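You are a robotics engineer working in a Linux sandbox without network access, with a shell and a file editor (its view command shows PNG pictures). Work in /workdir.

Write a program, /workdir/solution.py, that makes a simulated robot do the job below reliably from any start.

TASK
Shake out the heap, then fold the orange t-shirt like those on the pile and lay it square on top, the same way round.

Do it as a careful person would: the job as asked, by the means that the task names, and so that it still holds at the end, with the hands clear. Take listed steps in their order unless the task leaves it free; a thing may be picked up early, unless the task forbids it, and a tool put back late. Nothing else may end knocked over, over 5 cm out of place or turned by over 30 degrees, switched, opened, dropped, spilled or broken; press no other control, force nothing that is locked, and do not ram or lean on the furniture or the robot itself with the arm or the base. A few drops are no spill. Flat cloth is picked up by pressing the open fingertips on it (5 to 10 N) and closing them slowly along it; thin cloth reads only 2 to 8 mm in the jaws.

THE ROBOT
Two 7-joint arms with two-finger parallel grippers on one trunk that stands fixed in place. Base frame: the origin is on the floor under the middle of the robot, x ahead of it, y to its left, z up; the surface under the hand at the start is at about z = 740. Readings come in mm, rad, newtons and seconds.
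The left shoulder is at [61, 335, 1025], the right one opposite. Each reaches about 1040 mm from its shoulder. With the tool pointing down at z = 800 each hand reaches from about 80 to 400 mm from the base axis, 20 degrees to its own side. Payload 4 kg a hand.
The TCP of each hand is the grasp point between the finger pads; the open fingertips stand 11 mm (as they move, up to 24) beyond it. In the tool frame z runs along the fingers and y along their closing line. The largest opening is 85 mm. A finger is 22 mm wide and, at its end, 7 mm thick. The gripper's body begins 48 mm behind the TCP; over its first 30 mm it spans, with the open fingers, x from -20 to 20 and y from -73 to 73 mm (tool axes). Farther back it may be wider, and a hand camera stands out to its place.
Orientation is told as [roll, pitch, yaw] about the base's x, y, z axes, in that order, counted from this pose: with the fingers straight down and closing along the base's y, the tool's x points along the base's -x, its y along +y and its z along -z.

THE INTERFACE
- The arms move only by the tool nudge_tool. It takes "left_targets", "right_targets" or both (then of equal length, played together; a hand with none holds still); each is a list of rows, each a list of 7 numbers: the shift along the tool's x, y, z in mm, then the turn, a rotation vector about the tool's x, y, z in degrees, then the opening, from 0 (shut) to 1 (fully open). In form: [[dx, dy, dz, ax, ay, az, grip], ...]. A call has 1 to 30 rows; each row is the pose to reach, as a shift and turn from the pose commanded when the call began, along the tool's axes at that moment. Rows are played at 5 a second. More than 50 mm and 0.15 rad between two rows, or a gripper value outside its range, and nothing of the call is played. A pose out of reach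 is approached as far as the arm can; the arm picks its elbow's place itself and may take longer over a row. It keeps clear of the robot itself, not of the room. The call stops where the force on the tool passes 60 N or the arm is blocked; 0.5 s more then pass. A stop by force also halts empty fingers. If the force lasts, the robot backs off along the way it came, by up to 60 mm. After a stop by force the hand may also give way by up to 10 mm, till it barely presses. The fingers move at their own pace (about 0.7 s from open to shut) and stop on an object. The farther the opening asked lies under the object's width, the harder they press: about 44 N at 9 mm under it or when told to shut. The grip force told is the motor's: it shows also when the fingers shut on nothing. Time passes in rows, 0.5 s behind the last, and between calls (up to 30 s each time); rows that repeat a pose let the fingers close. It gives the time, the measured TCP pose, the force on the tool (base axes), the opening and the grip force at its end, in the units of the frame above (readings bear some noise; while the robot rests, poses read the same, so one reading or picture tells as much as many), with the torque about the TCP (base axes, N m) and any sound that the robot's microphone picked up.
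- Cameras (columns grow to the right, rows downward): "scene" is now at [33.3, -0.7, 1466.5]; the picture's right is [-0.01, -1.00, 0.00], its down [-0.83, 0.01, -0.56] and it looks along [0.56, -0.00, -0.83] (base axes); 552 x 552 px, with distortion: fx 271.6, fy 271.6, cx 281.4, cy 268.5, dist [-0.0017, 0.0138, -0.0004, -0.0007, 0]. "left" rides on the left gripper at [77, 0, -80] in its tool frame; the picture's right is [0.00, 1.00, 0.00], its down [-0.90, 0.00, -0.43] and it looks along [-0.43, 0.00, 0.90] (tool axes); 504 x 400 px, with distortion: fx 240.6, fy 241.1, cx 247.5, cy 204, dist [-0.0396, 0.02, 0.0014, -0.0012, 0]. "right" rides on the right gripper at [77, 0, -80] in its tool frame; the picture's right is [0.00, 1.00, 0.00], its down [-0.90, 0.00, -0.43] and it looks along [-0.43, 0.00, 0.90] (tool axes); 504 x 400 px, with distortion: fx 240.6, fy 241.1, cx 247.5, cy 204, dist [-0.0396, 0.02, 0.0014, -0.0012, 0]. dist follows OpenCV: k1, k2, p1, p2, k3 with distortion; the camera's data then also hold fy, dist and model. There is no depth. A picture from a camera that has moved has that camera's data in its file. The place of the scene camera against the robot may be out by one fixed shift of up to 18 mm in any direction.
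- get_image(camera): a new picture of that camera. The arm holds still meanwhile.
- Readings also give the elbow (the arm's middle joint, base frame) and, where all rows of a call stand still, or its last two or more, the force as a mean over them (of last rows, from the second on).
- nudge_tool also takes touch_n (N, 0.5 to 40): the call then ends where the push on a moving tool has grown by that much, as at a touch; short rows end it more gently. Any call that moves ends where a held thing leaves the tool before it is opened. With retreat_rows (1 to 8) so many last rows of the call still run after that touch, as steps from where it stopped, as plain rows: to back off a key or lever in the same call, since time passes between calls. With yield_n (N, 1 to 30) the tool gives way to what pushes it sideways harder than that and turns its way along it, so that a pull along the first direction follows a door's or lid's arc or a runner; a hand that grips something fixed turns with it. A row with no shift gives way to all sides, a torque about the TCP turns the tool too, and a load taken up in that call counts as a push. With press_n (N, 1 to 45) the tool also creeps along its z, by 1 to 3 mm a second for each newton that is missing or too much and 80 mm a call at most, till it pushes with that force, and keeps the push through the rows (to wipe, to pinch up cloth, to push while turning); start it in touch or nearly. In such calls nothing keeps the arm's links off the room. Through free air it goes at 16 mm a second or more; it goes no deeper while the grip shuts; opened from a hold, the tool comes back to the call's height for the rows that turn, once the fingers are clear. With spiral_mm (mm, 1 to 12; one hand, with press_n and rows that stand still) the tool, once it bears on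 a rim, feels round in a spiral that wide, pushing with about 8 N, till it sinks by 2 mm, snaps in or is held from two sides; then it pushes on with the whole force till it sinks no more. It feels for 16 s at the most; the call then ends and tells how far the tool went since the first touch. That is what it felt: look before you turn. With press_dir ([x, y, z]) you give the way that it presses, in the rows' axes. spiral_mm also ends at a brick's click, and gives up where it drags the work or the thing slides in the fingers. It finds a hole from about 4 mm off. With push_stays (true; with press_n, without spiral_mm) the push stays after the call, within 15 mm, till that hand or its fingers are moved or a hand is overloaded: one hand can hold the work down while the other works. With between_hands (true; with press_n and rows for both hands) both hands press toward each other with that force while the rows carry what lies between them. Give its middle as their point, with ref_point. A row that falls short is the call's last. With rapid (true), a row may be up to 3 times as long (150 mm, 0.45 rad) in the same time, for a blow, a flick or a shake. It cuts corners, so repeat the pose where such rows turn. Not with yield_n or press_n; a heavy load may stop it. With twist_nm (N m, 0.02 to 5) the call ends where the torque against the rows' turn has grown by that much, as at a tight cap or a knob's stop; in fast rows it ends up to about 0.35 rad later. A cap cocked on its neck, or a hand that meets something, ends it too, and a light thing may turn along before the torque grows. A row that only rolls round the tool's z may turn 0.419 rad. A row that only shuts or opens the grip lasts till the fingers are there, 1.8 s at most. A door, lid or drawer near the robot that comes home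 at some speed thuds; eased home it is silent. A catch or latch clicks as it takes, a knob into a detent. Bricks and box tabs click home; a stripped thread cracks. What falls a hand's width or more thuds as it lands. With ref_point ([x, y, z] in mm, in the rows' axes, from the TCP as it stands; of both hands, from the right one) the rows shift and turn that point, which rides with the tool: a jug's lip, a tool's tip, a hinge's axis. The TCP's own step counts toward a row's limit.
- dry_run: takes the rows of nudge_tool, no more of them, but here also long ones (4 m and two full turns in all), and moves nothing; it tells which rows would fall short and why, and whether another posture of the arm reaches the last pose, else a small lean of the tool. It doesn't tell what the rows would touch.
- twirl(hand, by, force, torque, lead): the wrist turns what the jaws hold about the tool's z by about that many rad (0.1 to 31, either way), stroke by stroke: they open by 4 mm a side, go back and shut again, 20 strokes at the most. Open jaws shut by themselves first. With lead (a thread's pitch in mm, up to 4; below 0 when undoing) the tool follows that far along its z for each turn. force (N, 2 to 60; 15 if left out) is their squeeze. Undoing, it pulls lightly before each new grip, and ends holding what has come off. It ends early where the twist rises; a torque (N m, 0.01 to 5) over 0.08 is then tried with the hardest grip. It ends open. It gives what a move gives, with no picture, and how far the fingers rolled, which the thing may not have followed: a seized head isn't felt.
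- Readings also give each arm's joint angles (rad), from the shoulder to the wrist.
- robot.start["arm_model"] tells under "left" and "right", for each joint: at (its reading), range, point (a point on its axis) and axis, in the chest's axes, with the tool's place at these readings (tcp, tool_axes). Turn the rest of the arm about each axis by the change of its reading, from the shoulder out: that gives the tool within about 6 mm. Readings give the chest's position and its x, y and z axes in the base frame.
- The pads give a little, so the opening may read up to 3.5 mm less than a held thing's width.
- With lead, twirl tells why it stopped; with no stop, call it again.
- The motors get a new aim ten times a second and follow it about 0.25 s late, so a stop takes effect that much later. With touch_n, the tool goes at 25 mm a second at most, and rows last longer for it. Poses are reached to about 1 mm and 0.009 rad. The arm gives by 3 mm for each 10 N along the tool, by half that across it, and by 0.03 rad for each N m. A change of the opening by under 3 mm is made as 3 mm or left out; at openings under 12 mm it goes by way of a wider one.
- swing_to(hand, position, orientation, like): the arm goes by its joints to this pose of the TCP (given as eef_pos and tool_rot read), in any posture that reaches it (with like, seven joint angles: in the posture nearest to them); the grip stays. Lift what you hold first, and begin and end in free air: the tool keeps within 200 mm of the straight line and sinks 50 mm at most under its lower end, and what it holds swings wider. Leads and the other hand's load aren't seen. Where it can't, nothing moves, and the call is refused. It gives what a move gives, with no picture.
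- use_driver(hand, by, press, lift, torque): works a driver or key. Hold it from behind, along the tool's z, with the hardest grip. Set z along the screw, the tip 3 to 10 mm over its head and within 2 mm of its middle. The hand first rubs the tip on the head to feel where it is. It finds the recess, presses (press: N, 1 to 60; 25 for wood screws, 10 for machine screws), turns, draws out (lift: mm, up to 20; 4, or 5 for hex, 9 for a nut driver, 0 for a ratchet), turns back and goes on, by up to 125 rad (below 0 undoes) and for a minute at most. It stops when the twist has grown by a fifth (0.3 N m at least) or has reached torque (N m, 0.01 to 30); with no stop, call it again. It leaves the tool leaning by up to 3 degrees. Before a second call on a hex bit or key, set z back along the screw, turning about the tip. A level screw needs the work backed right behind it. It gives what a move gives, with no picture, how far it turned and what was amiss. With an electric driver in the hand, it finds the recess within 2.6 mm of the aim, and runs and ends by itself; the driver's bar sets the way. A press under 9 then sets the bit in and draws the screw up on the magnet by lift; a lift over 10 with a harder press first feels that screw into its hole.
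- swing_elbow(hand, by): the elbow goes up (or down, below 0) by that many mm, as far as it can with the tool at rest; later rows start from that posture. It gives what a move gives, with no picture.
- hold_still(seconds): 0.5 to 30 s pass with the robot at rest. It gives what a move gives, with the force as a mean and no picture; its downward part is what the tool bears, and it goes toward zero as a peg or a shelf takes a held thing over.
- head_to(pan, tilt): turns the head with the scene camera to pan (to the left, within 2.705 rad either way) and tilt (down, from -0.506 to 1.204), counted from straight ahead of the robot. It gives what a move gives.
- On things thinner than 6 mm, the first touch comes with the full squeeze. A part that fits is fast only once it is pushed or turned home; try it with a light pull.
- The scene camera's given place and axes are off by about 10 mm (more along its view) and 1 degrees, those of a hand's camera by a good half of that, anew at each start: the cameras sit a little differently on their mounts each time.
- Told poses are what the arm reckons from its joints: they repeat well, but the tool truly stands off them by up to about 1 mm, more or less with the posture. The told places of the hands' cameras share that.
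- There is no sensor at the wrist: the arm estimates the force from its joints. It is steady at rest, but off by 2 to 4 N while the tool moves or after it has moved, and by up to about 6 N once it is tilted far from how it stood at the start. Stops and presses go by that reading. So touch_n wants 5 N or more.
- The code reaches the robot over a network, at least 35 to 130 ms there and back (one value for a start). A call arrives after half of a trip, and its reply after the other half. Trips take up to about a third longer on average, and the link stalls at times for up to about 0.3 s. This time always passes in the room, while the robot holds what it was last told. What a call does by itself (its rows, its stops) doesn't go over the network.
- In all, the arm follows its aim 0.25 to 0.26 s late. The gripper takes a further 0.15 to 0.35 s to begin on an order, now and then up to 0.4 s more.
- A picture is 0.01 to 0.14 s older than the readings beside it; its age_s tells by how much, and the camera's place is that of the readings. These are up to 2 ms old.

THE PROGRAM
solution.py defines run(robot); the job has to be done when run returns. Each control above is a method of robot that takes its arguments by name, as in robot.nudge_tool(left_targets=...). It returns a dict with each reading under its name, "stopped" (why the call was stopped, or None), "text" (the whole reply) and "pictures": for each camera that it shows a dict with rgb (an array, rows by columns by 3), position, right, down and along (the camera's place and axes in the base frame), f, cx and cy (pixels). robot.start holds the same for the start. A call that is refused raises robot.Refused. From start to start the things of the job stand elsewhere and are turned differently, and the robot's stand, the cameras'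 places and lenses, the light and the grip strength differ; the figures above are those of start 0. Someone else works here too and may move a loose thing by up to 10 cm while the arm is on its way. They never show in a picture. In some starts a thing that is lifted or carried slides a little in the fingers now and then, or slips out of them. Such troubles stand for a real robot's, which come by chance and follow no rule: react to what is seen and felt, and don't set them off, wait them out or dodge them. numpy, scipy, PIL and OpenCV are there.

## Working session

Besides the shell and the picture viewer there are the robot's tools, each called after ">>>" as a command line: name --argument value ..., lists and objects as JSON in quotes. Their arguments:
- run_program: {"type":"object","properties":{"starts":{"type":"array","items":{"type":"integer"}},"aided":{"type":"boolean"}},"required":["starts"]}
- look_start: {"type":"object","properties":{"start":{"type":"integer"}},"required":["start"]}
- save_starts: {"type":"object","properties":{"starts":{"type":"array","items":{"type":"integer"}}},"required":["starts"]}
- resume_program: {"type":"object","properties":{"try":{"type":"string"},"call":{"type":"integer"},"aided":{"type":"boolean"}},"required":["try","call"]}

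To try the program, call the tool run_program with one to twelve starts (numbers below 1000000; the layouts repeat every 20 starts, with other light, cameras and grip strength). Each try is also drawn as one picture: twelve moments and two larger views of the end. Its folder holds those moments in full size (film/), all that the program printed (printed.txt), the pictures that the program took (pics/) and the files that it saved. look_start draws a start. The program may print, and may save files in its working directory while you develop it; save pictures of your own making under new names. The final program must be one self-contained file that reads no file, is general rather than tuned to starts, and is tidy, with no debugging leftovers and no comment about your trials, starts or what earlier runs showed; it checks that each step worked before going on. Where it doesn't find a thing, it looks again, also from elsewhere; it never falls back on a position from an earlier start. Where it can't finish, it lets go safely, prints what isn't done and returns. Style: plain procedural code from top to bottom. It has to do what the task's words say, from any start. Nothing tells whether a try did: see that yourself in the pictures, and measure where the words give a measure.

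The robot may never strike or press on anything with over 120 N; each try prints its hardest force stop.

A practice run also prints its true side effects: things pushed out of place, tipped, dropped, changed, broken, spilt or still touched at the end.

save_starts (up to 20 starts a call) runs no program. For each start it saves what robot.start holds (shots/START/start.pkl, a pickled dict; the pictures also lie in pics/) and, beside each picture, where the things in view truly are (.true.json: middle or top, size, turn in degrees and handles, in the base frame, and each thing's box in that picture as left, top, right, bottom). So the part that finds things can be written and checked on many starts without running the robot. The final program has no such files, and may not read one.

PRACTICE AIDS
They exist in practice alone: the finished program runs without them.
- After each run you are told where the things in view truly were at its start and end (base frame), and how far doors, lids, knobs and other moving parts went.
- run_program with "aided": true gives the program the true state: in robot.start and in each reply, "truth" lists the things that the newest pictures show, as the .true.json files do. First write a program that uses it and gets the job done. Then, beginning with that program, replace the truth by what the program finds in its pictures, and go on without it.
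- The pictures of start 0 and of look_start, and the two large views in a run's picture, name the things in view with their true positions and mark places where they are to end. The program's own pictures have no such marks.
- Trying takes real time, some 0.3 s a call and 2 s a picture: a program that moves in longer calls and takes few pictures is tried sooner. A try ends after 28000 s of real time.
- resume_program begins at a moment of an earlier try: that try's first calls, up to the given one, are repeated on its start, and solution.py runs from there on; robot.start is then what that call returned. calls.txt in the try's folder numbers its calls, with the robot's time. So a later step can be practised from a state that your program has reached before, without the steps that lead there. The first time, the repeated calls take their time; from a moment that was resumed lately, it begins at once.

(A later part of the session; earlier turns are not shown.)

```bash
cd /workdir; sed -n 330,700p solution.py
```

```text
        outline = np.array([[-half, 0.06], [half, 0.06], [half + 0.1, 0.28], [half + 0.24, 0.28], [1.2, 0.72], [1.2, 1.2]])
        outline = np.vstack([outline, outline[:1:-1] * [-1, 1]])
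        cv2.fillPoly(free, [np.int32(outline * view["f"] + [view["cx"], view["cy"]])], 0)
    return free


def orange(view):
    return cv2.inRange(cv2.cvtColor(view["rgb"], cv2.COLOR_RGB2HSV), (2, 125, 30), (13, 255, 255)) // 255


def teal(view):
    return cv2.inRange(cv2.cvtColor(view["rgb"], cv2.COLOR_RGB2HSV), (68, 70, 32), (100, 255, 255)) // 255


def largest_patch(mask):
    """The largest patch of a mask with its holes filled, and how many cells the holes had."""
    count, labels, stats, _ = cv2.connectedComponentsWithStats(cv2.morphologyEx(mask, cv2.MORPH_OPEN, np.ones((3, 3))))
    if count < 2 or stats[1:, cv2.CC_STAT_AREA].max() < 300:
        raise Trouble("the cloth is not in view")
    patch = labels == 1 + stats[1:, cv2.CC_STAT_AREA].argmax()
    filled = binary_fill_holes(patch)
    return filled, cv2.morphologyEx(np.uint8(filled & ~patch), cv2.MORPH_OPEN, np.ones((4, 4))).sum()


def covered(views, colour, level, agreement=0.5):
    """The map cells that have a colour in more than a share of the views."""
    seen = votes = 0
    for view in views:
        weight = np.float32(unhidden(view)) * (3 if view["camera"] in HANDS else 1)
        seen = seen + from_above(view, weight, level)
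        votes = votes + from_above(view, weight * colour(view), level)
    return cv2.morphologyEx(np.uint8(votes > agreement * seen + 1e-3), cv2.MORPH_OPEN, np.ones((3, 3)))


def points_of(cells):
    return map_xy(np.argwhere(cells)[:, ::-1])


def cloth_on_table(views, colour=orange, level=TABLE + 4, agreement=0.5):
    """The points that a cloth covers, and whether its print shows."""
    patch, holes = largest_patch(covered(views, colour, level, agreement))
    return points_of(patch), holes * CELL ** 2 > 3000


def cloth_in_air(x, top):
    """The shirt as it hangs at x: the y and the depth below a height of its points, and whether its print shows."""
    view = picture("scene")
    ys, depths = np.meshgrid(np.arange(-600, 600, CELL), np.arange(-60, top - TABLE + 60, CELL))
    mask = sampled(view, orange(view), np.dstack([np.full(ys.shape, x), ys, top - depths]))
    patch, _ = largest_patch(mask)
    chest = (abs(ys) < 110) & (depths > 50) & (depths < depths[patch].max() - 100)
    return np.c_[ys[patch], depths[patch]], (chest & (mask == 0)).sum() * CELL ** 2 > 600


def landmarks(views, half, search):
    """Spots on and near the table that several views show, as rays in each camera's own axes."""
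    level = TABLE + 30
    maps, usable = [], []
    for view in views:
        maps.append(cv2.GaussianBlur(from_above(view, cv2.cvtColor(view["rgb"], cv2.COLOR_RGB2GRAY), level), (0, 0), 1.2))
        still = unhidden(view) & (1 - cv2.dilate(orange(view), np.ones((5, 5))))
        usable.append(cv2.erode(from_above(view, still, level), np.ones((2 * half + 1,) * 2), borderValue=0))
        usable[-1][:, int((750 - MAP_CORNER[0]) / CELL):] = 0
    padded = [np.pad(image, half + search) for image in maps]
    tracks = []
    for first in [index for index, view in enumerate(views) if view["camera"] in HANDS]:
        corners = cv2.goodFeaturesToTrack(maps[first], 40, 0.02, 12, mask=usable[first], blockSize=11)
        for column, row in [] if corners is None else np.int32(corners[:, 0]):
            patch = padded[first][row + search:, column + search:][:2 * half + 1, :2 * half + 1]
            track = np.zeros((len(views), 3))
            for index, view in enumerate(views):
                window = padded[index][row:, column:][:2 * (half + search) + 1, :2 * (half + search) + 1]
                score = cv2.matchTemplate(window, patch, cv2.TM_CCOEFF_NORMED)
                _, best, _, (x, y) = cv2.minMaxLoc(score)
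                cell = np.array([column + x - search, row + y - search])
                if best < 0.88 or min(x, y) == 0 or max(x, y) == 2 * search or (cell < 0).any() or (cell >= MAP_SIZE).any():
                    continue
                peak = [(line[0] - line[2]) / (2 * (line[0] + line[2]) - 4 * line[1] - 1e-9)
                        for line in (score[y, x - 1:x + 2], score[y - 1:y + 2, x])]
                if usable[index][cell[1], cell[0]] and cv2.circle(score, (x, y), 7, 0, -1).max() < best - 0.06:
                    origin, axes = placed(view)
                    track[index] = axes @ unit(np.r_[map_xy(cell + peak), level] - origin)
            if track.any(axis=1).sum() >= 3:
                tracks.append(track)
    return np.reshape(tracks, (-1, len(views), 3))


def meeting_points(views, tracks, mount):
    """Where the rays of each landmark meet, and by how much each of them misses that point."""
    origins, axes = map(np.array, zip(*[placed(view, mount[view["camera"]]) for view in views]))
    rays = np.einsum("tvi,vij->tvj", tracks, axes)
    across = tracks.any(axis=2)[..., None, None] * np.eye(3) - rays[..., None] * rays[..., None, :]
    points = np.linalg.solve(across.sum(axis=1), np.einsum("tvij,vj->ti", across, origins)[..., None])[..., 0]
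    return points, np.einsum("tvij,tvj->tvi", across, points[:, None] - origins)


def calibrate(views):
    """Find how the cameras sit on their mounts, so that all views agree; returns the landmarks."""
    spread = np.array([[3.5] * 3 + [0.35] * 3] * 2 + [[9] * 3 + [0.6] * 3])

    def mount(scaled):
        return dict(zip(CAMERAS, scaled.reshape(3, 6) * spread))

    def misfit(scaled):
        return np.r_[meeting_points(views, tracks, mount(scaled))[1].ravel(), 1.5 * scaled]

    guess = np.zeros(18)
    for half, search, limits in ((18, 50, (70, 20, 8)), (11, 16, (10, 4, 2.5))):
        tracks = landmarks(views, half, search)
        for limit in limits:
            points, misses = meeting_points(views, tracks, mount(guess))
            tracks = tracks[(np.linalg.norm(misses, axis=2) < limit).all(axis=1) & (abs(points[:, 2] - TABLE - 40) < 80)]
            guess = least_squares(misfit, guess, loss="soft_l1", max_nfev=12).x
        state["mount"] = mount(guess)
    return meeting_points(views, tracks, state["mount"])[0]


# ---------------------------------------------------------------- shapes

def local(points, origin, angle):
    """Coordinates along and to the left of a line."""
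    return ((points - origin) @ np.array([heading(angle), heading(angle + 90)]).T).T


def placed_on(origin, angle, along, across):
    return origin + along * heading(angle) + across * heading(angle + 90)


def edge_at(values, places, place, band):
    """The largest value of the points that lie within a band about a place."""
    inside = abs(places - place) < band
    if not inside.any():
        raise Trouble("a part of the cloth is not where it should be")
    return values[inside].max()


def slices(points, origin, angle, start, stop):
    """Cuts across a line, every 20 mm: their places along it and their right and left ends."""
    along, across = local(points, origin, angle)
    cuts = [(place, across[abs(along - place) < 4]) for place in np.arange(start, stop, 20)]
    cuts = [(place, cut.min(), cut.max()) for place, cut in cuts if len(cut)]
    if len(cuts) < 3:
        raise Trouble("the cloth is too short")
    return np.array(cuts).T


def fitted(origin, angle, along, across):
    """The straight line through points that are given against another line."""
    slope, offset = np.polyfit(along, across, 1)
    return placed_on(origin, angle, 0, offset), angle + np.degrees(np.arctan(slope))


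def rectangle(points, angle):
    """Middle, direction, length and width of a cloth with straight sides that lies about along an angle."""
    middle = points.mean(axis=0)
    for _ in range(3):
        along, _ = local(points, middle, angle)
        places, right, left = slices(points, middle, angle, along.min() + 70, along.max() - 60)
        middle, angle = fitted(middle, angle, places, (right + left) / 2)
    along, _ = local(points, middle, angle)
    return placed_on(middle, angle, (along.min() + along.max()) / 2, 0), angle, np.ptp(along), np.median(left - right)


def extremity(points, direction):
    """A spot just inside the cloth where it reaches farthest in a direction."""
    tip = points[np.argmax(points @ direction)]
    return points[np.linalg.norm(points - tip, axis=1) < 32].mean(axis=0)


def find_hem(points):
    """The direction in which the cloth ends in a square edge as wide as the shirt, and that edge's corners."""
    sparse, depth = points[::7], 160
    best, found = 0.87, None
    for angle in range(-180, 180, 2):
        along, across = local(sparse, 0, angle)
        band = across[along > along.max() - depth]
        fill = len(band) * 7 * CELL ** 2 / (depth * np.ptp(band) + 1)
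        if abs(np.ptp(band) - SHIRT_WIDTH + 10) < 50 and fill > best:
            best, found = fill, angle
    if found is None:
        return None
    along, across = local(points, 0, found)
    band = along > along.max() - depth
    return found, [points[band][np.argmax((along + side * across)[band])] for side in (1, -1)]


def lies_flat(points, hem):
    """Whether the shirt lies spread out with its hem at the far side."""
    angle, corners = hem
    if abs(angle) > 15:
        return False
    origin = np.mean(corners, axis=0)
    places, right, left = slices(points, origin, angle, -320, -50)
    along, across = local(points, *fitted(origin, angle, places, (right + left) / 2))
    shoulders = [-edge_at(-along, across, side * 135, 10) for side in (1, -1)]
    return min(left - right) > SHIRT_WIDTH - 35 and np.ptp(along) > SHIRT_LENGTH - 30 and max(shoulders) < along.min() + 60


def collar_offset(points, origin, angle, most):
    """How far the collar, at the cloth's rear end, lies left of a line: the outline is mirrored about it."""
    along, across = local(points, origin, angle)
    places, reach = np.arange(-140, 141, 2), np.arange(2, 112, 4)
    outline = [along[abs(across - place) < 3].min(initial=along.min() + 60) for place in places]

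    def lopsided(offset):
        gap = np.interp(offset + reach, places, outline) - np.interp(offset - reach, places, outline)
        return abs(gap - reach * (gap @ reach) / (reach @ reach)).mean()

    return min(range(-most, most + 1, 2), key=lopsided)


def collar_width(points, origin, angle):
    """The distance between the two peaks of the collar, at the cloth's front end."""
    along, across = local(points, origin, angle)
    peaks = [(side * across > 15) & (along > edge_at(along, across, side * 115, 100) - 3) for side in (1, -1)]
    return np.ptp([across[peak].mean() for peak in peaks])


def middle_line(points):
    """The line from the collar of the flat shirt down the middle of its back."""
    origin = np.array([points[:, 0].min(), 0])
    places, right, left = slices(points, origin, 0, 300, 600)
    origin, angle = fitted(origin, 0, places, (right + left) / 2)
    neck = placed_on(origin, angle, local(points, origin, angle)[0].min(), collar_offset(points, origin, angle, 14))
    return neck, bearing(placed_on(origin, angle, 450, 0) - neck)


def beyond(points, origin, angle, side):
    """How far a side of the shirt lies outside a line from its shoulder, at each of the stations."""
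    along, across = local(points, origin, angle) * [[1], [side]]
    return np.array([np.median([across[(abs(along - station - step) < 4) & (across < 130)].max(initial=-130)
                                for step in range(-30, 31, 15)]) for station in STATIONS])


def left_edge(points):
    """The line of the shirt's folded left side, from the level of its collar."""
    origin = points[points[:, 0].argmin()] + [0, 140]
    return fitted(origin, 0, STATIONS, beyond(points, origin, 0, 1))


# ---------------------------------------------------------------- looking round

def wake_up():
    """Bring the arms into their working posture, calibrate the cameras and find the pile."""
    robot = state["robot"]
    views = [labelled(robot.start["pictures"][hand], hand) for hand in HANDS]
    robot.head_to(pan=0, tilt=0.78)
    swing(LEFT, pose_at(LEFT, [430, 400, 1220], 0))
    swing(RIGHT, pose_at(RIGHT, [430, -300, 1220], 0))
    for left, right, yaw in ((400, 100, 0), (-120, -420, 0), (470, -470, 90)):
        move({hand: pose_at(hand, [420, y, 1220], -SIDE[hand] * yaw, 0) for hand, y in zip(HANDS, (left, right))}, rest=1)
        views += [picture(hand) for hand in HANDS]
    marks = calibrate(views + [picture("scene")])
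    state["pile top"] = TABLE + 38
    state["pile"] = middle, _, _, width = find_pile(PILE_SEARCH[0])
    on_pile = marks[np.linalg.norm(marks[:, :2] - middle, axis=1) < 0.4 * width, 2]
    if len(on_pile) > 2:
        state["pile top"] = np.median(on_pile)
    state["lane"] = np.clip(middle[1] + 470, 68, 85)


def look_down(spot):
    """A picture from right above a spot on the right half of the table."""
    move({LEFT: [shifted(LEFT, (0, 0, 60)), pose_at(LEFT, [450, 250, 1150], 0)],
          RIGHT: [shifted(RIGHT, (0, 0, 60)), pose_at(RIGHT, [spot[0] - 85, spot[1], 1290], 0, 0, (14, 0))]}, rest=1)
    return [picture(RIGHT)]


def find_pile(guess):
    """The pile's rectangle as seen from right above it. If it is not at the guess, look along the table."""
    for spot in (guess, *PILE_SEARCH):
        try:
            for _ in range(3):
                pile = rectangle(cloth_on_table(look_down(spot), teal, state["pile top"])[0], 0)
                if np.linalg.norm(pile[0] - spot) < 45:
                    return pile
                spot = pile[0]
        except Trouble as trouble:
            print("While looking for the pile:", trouble)
    raise Trouble("the pile was not found")


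def survey(aside=0):
    """Pictures of the table's middle, or of a part beside it, with the empty hands raised."""
    move({hand: [shifted(hand, (0, 0, 30)), shifted(hand, (0, 0, 90)),
                 pose_at(hand, [480, state["lane"] + aside + SIDE[hand] * 150, 1280], 0, 0, (25, 0))] for hand in HANDS}, 600, rest=1)
    for hand in HANDS:
        unwind(hand)
    return [picture(camera) for camera in CAMERAS]


def find_shirt():
    """Pictures that show the shirt: from the middle if it lies there, else from either side."""
    for aside in (0, -350, 200):
        views = survey(aside)
        if covered(views, orange, TABLE + 8, 0.9).sum() * CELL ** 2 > 15000:
            return views
    raise Trouble("the shirt was not found")


def level_at(point):
    """The height of what the cloth lies on at a point."""
    middle, angle, length, width = state["pile"]
    along, across = local(point, middle, angle)
    return state["pile top"] if abs(along) < length / 2 + 30 and abs(across) < width / 2 + 30 else TABLE


# ---------------------------------------------------------------- shaking out

def shake(hands, stroke):
    move({hand: [shifted(hand, np.multiply(stroke, share)) for share in (1, 1, 0, 0, 1, 1, 0)] for hand in hands}, 720, rest=4)


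def take_off_pile():
    """Pinch the shirt well inside the pile's edges and lift it clear."""
    middle, angle, _, _ = state["pile"]
    points, _ = cloth_on_table(look_down(middle), level=state["pile top"] + 20)
    direction = heading(angle + 45)
    spot = extremity(points, direction) - 35 * direction
    take_edge({RIGHT: pinch_pose(RIGHT, [*spot, state["pile top"] + 20], angle, 0.5)}, {RIGHT: -direction}, {})
    move({RIGHT: shifted(RIGHT, (-60, 0, 500))}, 300)


def take_heap(views):
    """Pinch the lying shirt where it sticks out farthest."""
    points, _ = cloth_on_table(views, agreement=0.9)
    free = points[(abs(points[:, 1] - state["lane"]) < 240) & (abs(points[:, 0] - 540) < 270)]
    if len(free) < 500:
        if level_at(points.mean(axis=0)) > TABLE:
            return take_off_pile()
        free = points
    outward = free - points.mean(axis=0)
    direction = unit(outward[np.argmax(np.linalg.norm(outward, axis=1))])
    spot = extremity(free, direction) - 8 * direction
    hand = LEFT if spot[1] > 0 else RIGHT
    yaw = np.clip(azimuth(hand, spot), -45, 45)
    move({OTHER[hand]: pose_at(OTHER[hand], [430, -SIDE[hand] * 380, 1150], 0)})
    pinch({hand: pinch_pose(hand, [*spot, level_at(spot) + 16], yaw, 0.6)}, {hand: -direction})


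def take_end(hand, direction):
    """Pinch the end of the shirt that trails on the table below the hand's camera."""
    points, _ = cloth_on_table([picture(hand)], level=TABLE + 8)
    spot = extremity(points, direction)
    pinch({hand: pinch_pose(hand, [*spot, level_at(spot) + 12], 0, 0.5)}, {hand: points.mean(axis=0) - spot})


def take_lowest(holder):
    """Shake the shirt from one hand, trail its lowest end over the table and pinch that with the other."""
    hand, side = OTHER[holder], -SIDE[holder]
    x, y, top = 480, state["lane"] + side * 90, 1540
    park = pose_at(hand, [430, y + side * 300, 1150], 0, 0.5)
    move({holder: [shifted(holder, (0, 0, 80)), tips_at(holder, [x, y - side * 100, max(1250, tips(holder)[2])], 0),
                   tips_at(holder, [x, y, top], 0)],
          hand: [shifted(hand, (0, 0, 80)), park, park]}, 600)
    shake([holder], (0, 0, -110))
    unwind(hand)
    length = cloth_in_air(x, top)[0][:, 1].max()
    laid = np.clip(length - 150, 80, 260)
    move({holder: [tips_at(holder, [x, y, TABLE + length + 30]),
                   tips_at(holder, [x, y - side * (laid + 90), max(TABLE + length - laid, TABLE + 100)])],
          hand: [park, pose_at(hand, [x - 60, y + side * 40, 1200], 0, 0, (8, 0))]}, 380, rest=1)
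    take_end(hand, [0, side])


def hold_up():
    """Stretch and shake the shirt between both hands; returns its outline and whether its print shows."""
    x, top, apart = 660, 1410, 0.98 * span()
    move(joined({hand: [shifted(hand, (0, 0, 40))] for hand in HANDS}, abreast([[x, 0, top]], apart)))
    play(abreast([[x, 0, top]], min(apart + 330, 790)), 100, touch_n=7)
    if len(state["held"]) < 2:
```

```bash
cd /workdir; sed -n 700,1060p solution.py
```

```text
    if len(state["held"]) < 2:
        raise Missed("the shirt slipped out of the fingers")
    move(abreast([[x, 0, top]], span() - 8))
    shake(HANDS, (-100, 0, 0))
    return cloth_in_air(x, top)


def take_apex(hand, depth, y):
    """Trail the hanging flap over the table; one hand lets go and pinches the flap's tip."""
    laid = min(260, depth - 140)
    move(abreast([[680, 0, TABLE + depth + 30], [610 - laid, 0, TABLE + depth - laid]], span() - 30), 340)
    let_go([hand], 0.6)
    move({hand: [shifted(hand, (0, 0, 100)), pose_at(hand, [570, y, 1200], 0, 0, (10, 0))]}, rest=1)
    take_end(hand, [1, 0])


def lay_towards(depth, y):
    """Lay the hanging shirt down with its lower edge at the far side of the table."""
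    apart = span() - 10
    middle = min(state["lane"] - 30 - y, 380 - apart / 2)
    move(abreast([[720, middle, TABLE + depth + 40]], apart), 300, rest=2)
    move(joined(abreast([[400, middle, TABLE + depth - 270]], apart), abreast([[310, middle, TABLE + 80]], min(apart, 520))), 300)
    let_go(HANDS)


def take_hem(hem):
    """Pinch both corners of the hem. If it lies along x, the left hand takes the far one."""
    angle, corners = hem
    inward = unit(corners[0] - corners[1])
    spots = [corner - 20 * heading(angle) - side * 20 * inward for side, corner in zip((1, -1), corners)]
    yaw = wrap(bearing(inward) - 90 + 20, 180) - 20
    spots.sort(key=lambda spot: -spot @ heading(yaw + 90))
    pinch({hand: pinch_pose(hand, [*spot, level_at(spot) + 10], yaw, 0.5) for hand, spot in zip(HANDS, spots)},
          {hand: -SIDE[hand] * heading(yaw + 90) for hand in HANDS})


def lay_sideways(depth, offset):
    """Turn the hanging shirt a quarter round and lay it down with its lower edge towards the pile."""
    apart, y = min(span() - 10, 660), state["lane"] - 190
    x = np.clip(550 + offset, 560, 590)
    move(joined(abreast([[620, y + 60, TABLE + depth + 70]], apart, 45), abreast([[x, y, TABLE + depth + 50]], apart, 90)), 400, rest=2)
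    move(joined(abreast([[x, y + 260, TABLE + depth - 220]], min(apart, 600), 90), abreast([[x - 20, y + 330, TABLE + 90]], 460, 90)), 300)
    let_go(HANDS)


def lay_away():
    """Lay the shirt, held by its hem, on its front with the collar towards the robot. The hem ends slack."""
    apart, y, length = span(), state["lane"], SHIRT_LENGTH - 15
    move(abreast([[215, y, TABLE + length + 22]], apart), 350, rest=4)
    move(joined(abreast([[350, y, TABLE + length - 55], [785, y, TABLE + 120]], apart),
                abreast([[875, y, TABLE + 12]], apart - 32)), 240)
    unpinch(inwards(), 0.45)
    move({hand: [shifted(hand, (0, 0, 40)), shifted(hand, (-40, -SIDE[hand] * 50, 110))] for hand in HANDS}, 240)


def regrip():
    """Judge from the way the shirt hangs between both hands what to take next."""
    if span() < 250:
        return let_go(state["held"][:1], 0.6)
    outline, printed = hold_up()
    apex = y, depth = outline[outline[:, 1].argmax()]
    bottom = outline[outline[:, 1] > depth - 90, 0]
    body = outline[abs(outline[:, 1] - min(330, depth)) < 60, 0]
    hollow = {hand: max(np.linalg.norm(outline - point, axis=1).min()
                        for point in np.linspace([SIDE[hand] * span() / 2, 0], apex, 9)[2:-2]) for hand in HANDS}
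    upright = abs(np.ptp(body) - SHIRT_WIDTH - 10) < 65
    by_hem = upright and span() < 540 and depth > 550 and np.ptp(bottom) > 330
    by_sleeves = upright and span() >= 540 and depth > 460 and np.ptp(bottom) > 400
    pointed = depth > 340 and np.ptp(bottom) < 360
    diagonal = pointed and span() > 640 and np.ptp(body) <= 560
    if by_hem and not printed:
        lay_away()
    elif by_sleeves:
        (lay_towards if printed else lay_sideways)(depth, (bottom.min() + bottom.max()) / 2)
    elif diagonal and max(hollow.values()) > 18:  # the apex is a sleeve and the hollow its armpit
        take_apex(max(HANDS, key=hollow.get), depth, y)
    elif diagonal or (pointed and np.ptp(body) > 560):  # the apex is a corner of the hem
        take_apex(RIGHT if y > 0 else LEFT, depth, y)
    else:
        let_go(state["held"][:1], 0.6)


def open_out():
    """Regrip the shirt until it lies flat on its front; returns its points."""
    hem_tries = 0
    while state["reading"]["time_s"] < LAST_REGRIP:
        try:
            if len(state["held"]) == 2:
                regrip()
            elif state["held"]:
                take_lowest(state["held"][0])
            else:
                views = find_shirt()
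                points, printed = cloth_on_table(views)
                hem = find_hem(points)
                if hem and not printed and lies_flat(points, hem):
                    return cloth_on_table(views, level=TABLE + 8, agreement=0.9)[0]
                hem_tries = hem_tries + 1 if hem and hem_tries < 4 else 0
                if hem_tries:
                    take_hem(hem)
                else:
                    take_heap(views)
        except Trouble as trouble:
            print("While shaking out:", trouble)
            free = [hand for hand in HANDS if hand not in state["held"]]
            if free:
                let_go(free)
    raise Trouble("the shirt would not open out")


# ---------------------------------------------------------------- folding

def lying():
    """The points of the shirt as it lies on the table."""
    return cloth_on_table(survey(), level=TABLE + 8, agreement=0.9)[0]


def attempt(step, points, *details):
    """Do a step that begins with a pinch. After a miss that leaves the cloth in shape, pinch deeper."""
    for deeper in (0, 7, 14):
        try:
            return step(points, deeper, *details)
        except Missed as miss:
            print("While folding:", miss)
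            let_go(HANDS)
            area, points = len(points), lying()
            if abs(len(points) / area - 1) > 0.06:
                raise Trouble("the cloth fell out of shape")
    raise Trouble("the cloth could not be pinched")


def carry_over(hand, end, height, yaw, lean):
    """The way that carries pinched cloth through an arc to where the fingertips are to end."""
    start, now = tips(hand), state["pose"][hand]
    return [tips_at(hand, start + (end - start) * (1 - np.cos(np.pi * share)) / 2 + [0, 0, height * np.sin(np.pi * share)],
                    now[5] + (yaw - now[5]) * share, lean=now[3:5] + (lean - now[3:5]) * share) for share in (0.2, 0.4, 0.6, 0.8, 1)]


def draw_in(direction, cameras, spare):
    """Draw the held flap on until the cameras show that its fold has nothing to spare for either hand."""
    for _ in range(3):
        left_over = spare(points_of(covered([picture(camera) for camera in cameras], orange, TABLE + 14)))
        if max(left_over.values()) < 4:
            return
        move({hand: shifted(hand, np.clip(1.8 * more, 0, 45) * direction) for hand, more in left_over.items()}, 120, rest=1)


def drop_flap(hands, sweep):
    """Let go and rise, with a level sweep that lays the pinched end over."""
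    let_go(hands, 0.3)
    move({hand: [shifted(hand, [*sweep, height]) for height in (10, 90)] for hand in hands}, 240)


def fold_line(points, hand):
    """Where a hand's side of the shirt is to fold. The strip narrows towards the hem, which is to lie hidden."""
    width = state["pile"][3] + WIDER
    if hand == LEFT:
        neck, angle = middle_line(points)
        return placed_on(neck, angle, 0, width / 2), angle - TAPER
    shoulder, angle = left_edge(points)
    return placed_on(shoulder, angle, 0, -width), angle + 2 * TAPER


def fold_side(points, deeper, far):
    """Turn one side of the shirt over. The far hand takes the hem, the other the sleeve."""
    near, side = OTHER[far], SIDE[far]
    line = origin, angle = fold_line(points, far)
    outward = side * heading(angle + 90)
    along, across = local(points, origin, angle) * [[1], [side]]
    hip = edge_at(along, across, 50, 15) - 38

    def on_edge(place, inset):
        return placed_on(origin, angle, place, side * (edge_at(across, along, place, 8) - inset - deeper))

    def turning(hand, pull, allowance, height, yaw, lean):
        place, reach = local(tips(hand)[:2], origin, angle) * [1, side]
        end = np.r_[placed_on(origin, angle, place + pull, side * (allowance - reach)), TABLE + height]
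        return carry_over(hand, end, 0.75 * reach, yaw, lean)

    def spare(seen):
        trend = np.polyfit(STATIONS, beyond(seen, *line, side), 1)
        return {near: np.polyval(trend, SLEEVE), far: np.polyval(trend, hip)}

    move({far: pose_at(far, [430, side * 480, 1200], 0)})
    take_edge({near: pinch_pose(near, [*on_edge(SLEEVE, 3), TABLE + 16], angle + side * 10, 0.5)}, {near: -outward}, {})
    move({near: tips_at(near, tips(near) + [*(-6 * outward), 22], lean=28 * outward)})
    take_edge({far: pinch_pose(far, [*on_edge(hip, 15), TABLE + 10], angle, 0.5, 28)}, {far: -outward}, {})
    move({far: turning(far, 4, 18, 18, state["pose"][far][5], state["pose"][far][3:5]),
          near: turning(near, -4, 40, 32, angle, 28 * outward)}, 210)
    draw_in(np.r_[-outward, 0], ["scene"], spare)
    drop_flap(HANDS, -35 * outward)
    return line


def tuck_sleeve(points, deeper, hand, line):
    """Turn in the end of a sleeve that sticks out of a side fold; tells whether there was one."""
    outward = SIDE[hand] * heading(line[1] + 90)
    along, across = local(points, *line) * [[1], [SIDE[hand]]]
    overhang = edge_at(across, along, 0, 330) - beyond(points, *line, SIDE[hand])[:2].mean()
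    if overhang < 22:
        return False
    spot = extremity(points[along < 330], outward) - deeper * outward
    take_edge({hand: pinch_pose(hand, [*spot, TABLE + 14], line[1], 0.36)}, {hand: -outward}, {})
    end, now = np.r_[spot - (2 * overhang + 60) * outward, TABLE + 45], state["pose"][hand]
    move({hand: carry_over(hand, end, 50, now[5], now[3:5])}, 210)
    drop_flap([hand], -15 * outward)
    return True


def fold_across(points, deeper):
    """Turn the hem over onto the back, so that the packet is as long as the pile."""
    middle, angle, length, width = rectangle(points, 0)
    ahead = heading(angle)
    crease = middle + (state["pile"][2] + LONGER - length / 2) * ahead
    along, across = local(points, crease, angle)
    poses = {}
    for hand, side in SIDE.items():
        hem = edge_at(along, across, side * (width / 2 - 55), 15) - 26
        edge = edge_at(side * across, along, hem, 8) - 14 - deeper
        poses[hand] = pinch_pose(hand, [*placed_on(crease, angle, hem, side * edge), TABLE + 16], angle, 0.5)
    take_edge(poses, inwards(), {})

    def turning(hand):
        reach, aside = local(tips(hand)[:2], crease, angle)
        return [tips_at(hand, [*placed_on(crease, angle, forward * (reach - 16), aside + SIDE[hand]), TABLE + up * (reach - 16)],
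                        lean=22 * ahead + [0, -8 * SIDE[hand]])
                for forward, up in ((0.8, 0.35), (0.38, 0.68), (-0.1, 0.8), (-0.55, 0.45))]

    def spare(seen):
        along, across = local(seen, crease, angle)
        edges = {hand: np.mean([along[abs(across - side * place) < 4].max(initial=-12) for place in (40, 65, 90, 105)])
                 for hand, side in SIDE.items()}
        return {hand: edge - min(0, *edges.values()) for hand, edge in edges.items()}

    def lowering(hand):
        drop = tips(hand)[2] - TABLE - 58
        return tips_at(hand, tips(hand) - [*(0.4 * drop * ahead), drop], lean=(0, -8 * SIDE[hand]))

    move({hand: turning(hand) for hand in HANDS}, 210, rest=1)
    draw_in(np.r_[-0.4 * ahead, 0.6], HANDS, spare)
    move({hand: lowering(hand) for hand in HANDS}, 160)
    drop_flap(HANDS, -15 * ahead)


def fold_up(points):
    """Fold the flat shirt into a packet of the pile's size, checking each fold; returns its points."""
    for hand in HANDS:
        line = attempt(fold_side, points, hand)
        points = lying()
        if attempt(tuck_sleeve, points, hand, line):
            points = lying()
        if abs(beyond(points, *line, SIDE[hand])).max() > CROOKED:
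            raise Trouble("a side fold is crooked")
    attempt(fold_across, points)
    points = lying()
    if abs(np.subtract(rectangle(points, 0)[2:], state["pile"][2:])).max() > CROOKED:
        raise Trouble("the packet is not the size of the pile")
    return points


# ---------------------------------------------------------------- stacking

def take_crease(points, deeper):
    """Pinch the packet near both ends of its crease; returns where the fingers hold it, its direction and length."""
    middle, angle, length, width = rectangle(points, 0)
    along, across = local(points, middle, angle)
    poses = {}
    for hand, side in SIDE.items():
        y = side * (width / 2 - CREASE_IN)
        spot = placed_on(middle, angle, edge_at(along, across, y, 12) - 10 - deeper, y)
        lean = -8 * heading(angle) + CREASE_LEAN[hand] * heading(angle + 90)
        poses[hand] = tips_at(hand, [*spot, TABLE + 12], angle - side * 90, 0.6, lean)
    take_edge(poses, dict.fromkeys(HANDS, -heading(angle)), {hand: (0, 30 * side) for hand, side in SIDE.items()})
    return {hand: local(tips(hand)[:2], middle, angle) for hand in HANDS}, angle, length


def stack(points):
    """Lift the packet by its crease and lay it on the pile, collar first, which turns its front up."""
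    state["pile"] = middle, angle, _, _ = find_pile(state["pile"][0])
    grips, turned, length = attempt(take_crease, points)

    def lifting(hand):
        height = length / 2 + grips[hand][0] + state["pile top"] - TABLE + 55
        return [shifted(hand, [*(-back * heading(turned)), up]) for back, up in ((0, 50), (30, 190), (60, height))]

    def laying(hand):
        reach, across = grips[hand] + [0, SIDE[hand]]
        drop = length / 2 + reach
        stops = [(length / 2, 12, drop + 45), (length / 2 - 20, 12, drop - 15), (55 - reach, 4, 65), (7 - reach, 2, 32), (-5 - reach, 2, 22)]
        return [tips_at(hand, [*placed_on(middle, angle, along, across + aside), state["pile top"] + height],
                        angle - SIDE[hand] * 90, lean=(0, LAY_LEAN[hand])) for along, aside, height in stops]

    move({hand: lifting(hand) for hand in HANDS}, 240, rest=2)
    move({hand: laying(hand)[0] for hand in HANDS}, 220, rest=5)
    move({hand: laying(hand)[1:] for hand in HANDS}, 160)
    let_go(HANDS, 0.3)
    back = -30 * heading(angle)
    move({hand: [shifted(hand, [*back, 2]), shifted(hand, [*back, 45]), shifted(hand, (70, 0, 110))] for hand in HANDS}, 150)


def faults():
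    """What is wrong with the shirt on the pile."""
    pile_middle, pile_angle, *pile_size = state["pile"]
    views = look_down(pile_middle)
    points, printed = cloth_on_table(views, level=state["pile top"] + 20)
    middle, angle, _, _ = rectangle(points, pile_angle)
    placing = local(points, pile_middle, pile_angle)
    overhang = np.array([placing.max(axis=1), -placing.min(axis=1)]) - np.divide(pile_size, 2)
    excess = overhang.sum(axis=0)
    along, across = local(points, middle, angle)
    _, right, left = slices(points, middle, angle, along.min() + 30, along.max() - 45)
    below = local(points_of(covered(views, teal, state["pile top"])), pile_middle, pile_angle)
    checks = {
        "its front is not on top": not printed,
        "its collar is not in the middle": abs(collar_offset(points, middle, angle + 180, 34)) > 24,
        "its collar is crumpled": collar_width(points, middle, angle) < 0.85 * COLLAR_WIDTH,
        "it is not the size of the pile": excess.max() > 25 or excess.min() < -6,
        "it does not lie square on the pile": abs(overhang).max() > 22 or abs(angle - pile_angle) > 5,
        "a part of it sticks out": max(across.max() - np.median(left), np.median(right) - across.min()) > 15,
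        "the pile has moved": (abs(below.T) > np.divide(pile_size, 2) + 12).any(axis=1).sum() > 100,
    }
    return [fault for fault, found in checks.items() if found]


def step_back():
    """Put down whatever the hands hold and raise them."""
    if state["held"]:
        play({hand: [tips_at(hand, [520, state["lane"] + SIDE[hand] * 120, height]) for height in (max(tips(hand)[2], 1150), TABLE + 100)]
              for hand in state["held"]}, 250)
    let_go(HANDS)
    play({hand: shifted(hand, (0, 0, max(0, 1050 - state["pose"][hand][2]))) for hand in HANDS}, 240)


def do_job():
    """Fold and stack the shirt, starting over while the result is amiss and there is time."""
    wake_up()
    while True:
        try:
            stack(fold_up(open_out()))
            amiss = "; ".join(faults())
        except Trouble as trouble:
            amiss = str(trouble)
        if not amiss:
            return
        if state["reading"]["time_s"] > LAST_ROUND:
            raise Trouble(amiss)
        print("Starting over:", amiss)


def run(robot):
    state.update(robot=robot, reading=robot.start, pose={}, held=[], mount={camera: np.zeros(6) for camera in CAMERAS})
    for hand in HANDS:
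        state["pose"][hand] = np.r_[measured(hand), 1]
    try:
        do_job()
        print("The shirt is folded and lies on the pile.")
    except (Trouble, robot.Refused) as trouble:
        print("Not done:", trouble)
        step_back()
```

```bash
cd /workdir/w; awk 'length>124{print FILENAME": "FNR": "length}' a_head.py b_arm.py c_eye.py d_open.py e_fold.py; cat ed.py; cat mk; cat tmp/f7.py; cat tmp/r21.py; cat pl.py | head -80
```

```text
b_arm.py: 85: 126
d_open.py: 48: 134
d_open.py: 73: 127
d_open.py: 154: 130
d_open.py: 173: 136
d_open.py: 174: 139
e_fold.py: 28: 133
e_fold.py: 117: 129
e_fold.py: 181: 141
e_fold.py: 190: 125
e_fold.py: 220: 138
import re
def sub(path, old, new, count=1):
    s=open(path).read(); assert old in s, (path, old); open(path,'w').write(s.replace(old,new,count))
def replace_def(path, name, new):
    s=open(path).read()
    m=re.search(r'^def '+name+r'\(.*?(?=^def |^# ----|\Z)', s, re.S|re.M); assert m, name
    tail='\n\n' if m.end()<len(s) else ''
    open(path,'w').write(s[:m.start()]+(new.strip('\n')+'\n'+tail if new else '')+s[m.end():])
#!/bin/bash
cd /workdir/w; cat "$@" > ../solution.py; python3 -m py_compile ../solution.py && date
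import sys,os; sys.path.insert(0,'/workdir/w'); os.chdir('/workdir/w/tmp')
import numpy as np,json,glob
from fake import Fake
from tl import view
run,k=sys.argv[1],int(sys.argv[2])
G={}; exec(open('/workdir/solution.py').read(),G); state=G['state']
A=[(f,json.load(open(f[:-4]+'.json'))) for f in sorted(glob.glob(f'/workdir/runs/{run}_start{k}/c*.png'))]
H=[i for i,(f,j) in enumerate(A) if 'hold_up' in j['who']][-1]
S=[view(f) for f,j in A[H:] if j['who'][-1:]==['survey']]
PL=[view(f) for f,j in A[H:] if j['who'][-1:] in (['look_at_pile'],['look_down'])]
r=Fake(k%20); spy=G['Spy'](r)
state.update(robot=spy,reading=r.start,pose={},held=[],mount={c:np.array(x) for c,x in S[0]['mount'].items()})
for h in G['HANDS']: state['pose'][h]=np.r_[G['measured'](h),1]
G['swing']('left',G['pose_at']('left',[430,400,1220],0)); G['swing']('right',G['pose_at']('right',[430,-300,1220],0))
state['pile top']=779; state['pile']=G['rectangle'](G['cloth_on_table'](PL[:1],G['teal'],779)[0],0) if PL else (np.array([450.,-450]),0,352,274); state['lane']=75
n=[0]; sv=G['survey']; lp=G['look_down']
def survey(aside=0):
    sv(aside); n[0]+=3; return S[n[0]-3:n[0]] or S[-3:]
def look(spot):
    lp(spot); return [PL.pop(0) if len(PL)>1 else PL[0]]
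G['survey']=survey; G['look_down']=look
pic=G['picture']; G['picture']=lambda c: S[min(n[0]+G['CAMERAS'].index(c),len(S)-1)]
G['CROOKED']=99
G['stack'](G['fold_up'](G['lying']())); print(G['_faults']())
G['survey'](); G['take_off_pile']()
G['picture']=lambda c: [view(f) for f,j in A if 'take_lowest' in j['who'] and c in f][0]
try: G['take_lowest']('right')
except Exception as e: print(repr(e))
G['step_back']()
import sys,re; sys.path.insert(0,'/workdir/w')
from pl import *
def tips_apart(pts,m,a):
    al,ac=local(pts,m,a)
    return np.ptp([ac[s*ac>15][al[s*ac>15]>al[s*ac>15].max()-3].mean() for s in (1,-1)])
for run in sys.argv[1:]:
  for k in starts(run):
    A=pics(run,k)
    F=[f for f,j in A if j['who'][-2:]==['faults','look_down']]
    P0=[f for f,j in A if j['who'][-3:]==['stack','find_pile','look_down']]
    if not F: continue
    pp=cloth_on_table([V(P0[0])],teal,779)[0]; m,a,l,w=rectangle(pp,0)
    v=V(F[0]); pts,pr=cloth_on_table([v],level=799); m2,a2,l2,w2=rectangle(pts,a)
    def pw(view,col,lev,m,a):
        raw=covered([view],col,lev); p,_=largest_patch(raw); h=cv2.morphologyEx(np.uint8(p&(raw==0)),cv2.MORPH_OPEN,np.ones((4,4))); al,ac=local(points_of(h),m,a); return int(np.ptp(ac)),int(np.ptp(al)),int(h.sum()*4)
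    al,ac=local(pts,m,a); oh=np.array([al.max(),-al.min(),ac.max(),-ac.min()])-np.repeat([l,w],2)/2
    print(run,k,'tips pile %d shirt %d'%(tips_apart(pp,m,a),tips_apart(pts,m2,a2)),'print',pw(V(P0[0]),teal,779,m,a),pw(v,orange,812,m2,a2),'over',oh.round(),'excess',(oh[::2]+oh[1::2]).round(),'pile %.0f %.0f'%(l,w))
import sys; sys.path.insert(0,'/workdir/w')
from tl import *
g=lib('a_head.py','b_arm.py','c_eye.py')
globals().update({k:v for k,v in g.items() if not k.startswith('__')})
np.set_printoptions(precision=1,suppress=True,linewidth=200)
R='/workdir/runs/'
def pics(run,k):
    out=[]
    for f in sorted(glob.glob(R+f'{run}_start{k}/c*.png')):
        j=json.load(open(f[:-4]+'.json')); out.append((f,j))
    return out
def V(f):
    v=view(f); state['mount']={c:np.array(x) for c,x in v['mount'].items()}; return v
def top(f,level,box,scale=1.0,label=None):
    "rectified picture of box (x0,x1,y0,y1) at scale px/mm"
    v=V(f); x0,x1,y0,y1=box
    ys,xs=np.meshgrid(np.arange(y1,y0,-1/scale),np.arange(x1,x0,-1/scale))
    im=sampled(v,v['rgb'],np.dstack([xs,ys,np.full(xs.shape,float(level))])).copy()
    cv2.putText(im,label or f.split('/')[-2][4:]+' '+f.split('/')[-1][:-4],(3,12),0,0.42,(255,255,0),1)
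    return im
def P(xy,box,scale): return (int((box[3]-xy[1])*scale),int((box[1]-xy[0])*scale))
def truth(j,name='orange'):
    return next((t for t in j['truth'] or [] if name in t['name']),None)
def starts(run): return sorted(int(d.split('start')[-1]) for d in glob.glob(R+f'{run}_start*'))
```

```bash
cd /workdir/w; cat dev.py; cat v1.py; cat keys.py | head -30; ls ../runs/014_start72 | head -50; ls ../runs/014_start72/pics | tail -8; cat ../runs/014_start72/printed.txt | tail -30
```

```text
# ---------------------------------------------------------------- DEV
import time, json, sys, traceback
np.set_printoptions(precision=1, suppress=True, linewidth=200, threshold=24)
LOG = open("log.txt", "w")
STACK = []
def log(*a):
    print(*a, file=LOG, flush=True)
class TimeUp(BaseException):
    pass

class Spy:
    def __init__(self, robot):
        self.r = robot; self.start = robot.start; self.Refused = robot.Refused; self.n = 0; self.t0 = time.time(); self.t = 0
    def __getattr__(self, name):
        def call(**kw):
            if self.t > state.get("cap", TIME_CAP) and name != "get_image":
                raise TimeUp
            r = getattr(self.r, name)(**kw)
            self.n += 1; self.t = r.get("time_s") or self.t
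            who = STACK[::-1][:2]
            s = f"#{self.n} [{self.t}|{time.time()-self.t0:.0f}] {'<'.join(who)}"
            if name == "get_image":
                s += " shot " + kw["camera"]
                p = r["pictures"][kw["camera"]]
                cv2.imwrite(f"c{self.n:03d}_{kw['camera']}.png", p["rgb"][..., ::-1])
                json.dump({k: (np.asarray(v).tolist()) for k, v in p.items() if k != "rgb"} | {"who": STACK, "t": self.t, "tips": {h: tips(h).tolist() for h in HANDS}, "opening": {h: state["reading"][h + "_opening"] for h in HANDS}, "truth": r.get("truth"), "mount": {c: state["mount"][c].tolist() for c in CAMERAS}}, open(f"c{self.n:03d}_{kw['camera']}.json", "w"))
                for t in r.get("truth") or []:
                    state.setdefault("truth", {})[t["name"]] = t
                    if "orange" in t["name"] and "own_corners" in t:
                        s += f" own {np.array(t['own_corners'], int).tolist()} neck {t['neck']} open {t['lies_open']} top {t['top_z']}"
            elif "left_eef_pos" in r:
                state["reading"] = r
                for h in HANDS:
                    if name != "nudge_tool" or h + "_targets" in kw:
                        s += f" |{h[0]} {measured(h).round().astype(int).tolist()} F{np.round(r[h+'_contact_force']).astype(int).tolist()} o{r[h+'_opening']} g{r[h+'_grasp_force']:.0f}"
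                if name == "nudge_tool": s += f" rows {len(kw.get('left_targets') or kw.get('right_targets'))}"
                else: s += " " + name
                s += " J" + " ".join(str(np.round(r[h + "_joint angles"][:3], 1).tolist()).replace(" ", "") for h in HANDS)
                if r["right_elbow"][1] < -520: s += f" ELBOW {r['right_elbow']}"
                extra = [l[:190] for l in r["text"].split("\n") if not l.startswith(("left_", "right_", "chest", "head", "time", "left j", "right j", "truth", "stops so", "hardest"))]
                if extra: s += f"\n      !! {extra} J {r['left_joint angles']} {r['right_joint angles']}"
            log(s)
            return r
        return call

def brief(v):
    if isinstance(v, np.ndarray) and v.size > 24: return f"<{len(v)} pts {v.min(0)}..{v.max(0)}>"
    if isinstance(v, dict): return "{" + ", ".join(f"{k}: {brief(x)}" for k, x in v.items()) + "}" if "rgb" not in v else "view"
    if isinstance(v, (tuple, list)): return "(" + ", ".join(brief(x) for x in v) + ")"
    if isinstance(v, (float, np.floating)): return f"{v:.1f}"
    return str(v)

def traced(f):
    def g(*a, **k):
        STACK.append(f.__name__)
        try:
            if f.__name__ in ARGS: log(f"  > {f.__name__}{brief(a)}")
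            r = f(*a, **k)
            if r is not None and f.__name__ not in ("survey", "look_down", "find_shirt"): log(f"  < {f.__name__} = {brief(r)}" + (f" span {span():.0f}" if f.__name__ == "hold_up" else ""))
            return r
        except Trouble as e:
            if not getattr(e, "seen", 0): e.seen = 1; log(f"  TROUBLE in {f.__name__}: {e}")
            raise
        finally:
            STACK.pop()
    return g
ARGS = "take_apex lay_towards fold_side take_hem take_lowest pinch".split()
for _n in TRACED.split():
    globals()[_n] = traced(globals()[_n])

_run = run
def run(robot):
    try:
        _run(Spy(robot))
    except TimeUp:
        print("TIME CAP")
    except Exception:
        traceback.print_exc(file=LOG); print(traceback.format_exc()[-600:])
    log("mount", state["mount"], "pile", brief(state.get("pile")), state.get("pile top"), "truth", state.get("truth", {}).get("folded teal t-shirt"))

TRACED = "wake_up calibrate look_down find_pile find_shirt survey shake take_off_pile take_heap take_end take_lowest hold_up take_apex lay_towards take_hem lay_sideways lay_away fold_line fold_side draw_in tuck_sleeve fold_across take_crease stack faults pinch unpinch let_go find_hem lies_flat rectangle cloth_on_table beyond collar_offset step_back"
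TIME_CAP = 305
SLACK, BACK, LONGER = 20, 0.5, 0
ORDER = [4, 7, 12, 8, 13, 14, 16, 18, 3, 6, 10, 5, 1, 2, 11, 15, 0, 9, 17, 19]
_wake_up, _faults, _draw_in, _move = wake_up, faults, draw_in, move
def wake_up():
    global CREASE_IN, SLACK, BACK, LONGER
    _wake_up()
    m, a = state["pile"][:2]
    k = int(np.argmin(np.linalg.norm((np.array(PILES) - [*m, a]) * [1, 1, 4], axis=1)))
    n = state["n"] = ORDER.index(k)
    CREASE_IN = (58, 68)[n % 2]
    SLACK = (20, 32)[n // 2 % 2]
    BACK, LONGER = ((0.35, 0), (0.5, 2), (0.65, 10))[n % 3]
    print("variant", k, CREASE_IN, SLACK, BACK, LONGER); log("variant", k, CREASE_IN, SLACK, BACK, LONGER)
def draw_in(direction, cameras, spare):
    def told(seen):
        r = spare(seen); log("  spare", brief(r)); return r
    _draw_in(direction, cameras, told)
def move(ways, speed=500, rest=0):
    _move(ways, speed, rest)
    if STACK[-1:] == ["stack"] and rest in (2, 5): picture("scene")
def faults():
    found = _faults(); print("faults", found, "at", state["reading"]["time_s"])
    c = state["pile"][0]
    move({LEFT: pose_at(LEFT, [c[0], c[1] + 380, 930], -90, 0, (0, -60)), RIGHT: pose_at(RIGHT, [c[0] - 60, c[1], 1150], 0, 0, (12, 0))})
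    for c in CAMERAS: picture(c)
    raise TimeUp

PILES = [(468,-407,9),(409,-481,-8),(423,-502,-9),(493,-452,10),(485,-545,3),(429,-512,1),(483,-487,12),(497,-506,-6),(506,-469,-4),(496,-541,1),(481,-508,1),(450,-528,6),(394,-401,4),(447,-470,10),(470,-463,-12),(476,-522,-2),(504,-395,-11),(415,-542,4),(496,-471,-16),(484,-431,19)]
c005_left.json
c005_left.png
c006_right.json
c006_right.png
c008_left.json
c008_left.png
c009_right.json
c009_right.png
c011_left.json
c011_left.png
c012_right.json
c012_right.png
c013_scene.json
c013_scene.png
c015_right.json
c015_right.png
c017_right.json
c017_right.png
c020_left.json
c020_left.png
c021_right.json
c021_right.png
c022_scene.json
c022_scene.png
c029_scene.json
c029_scene.png
c031_right.json
c031_right.png
c038_scene.json
c038_scene.png
c042_right.json
c042_right.png
c049_scene.json
c049_scene.png
c055_left.json
c055_left.png
c056_right.json
c056_right.png
c057_scene.json
c057_scene.png
c064_scene.json
c064_scene.png
c071_left.json
c071_left.png
c072_right.json
c072_right.png
c073_scene.json
c073_scene.png
c083_scene.json
c083_scene.png
176_right.json
176_right.png
179_left.json
179_left.png
180_right.json
180_right.png
181_scene.json
181_scene.png
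variant 12 58 32 0.65 10
faults [] at 286.5
TIME CAP
```

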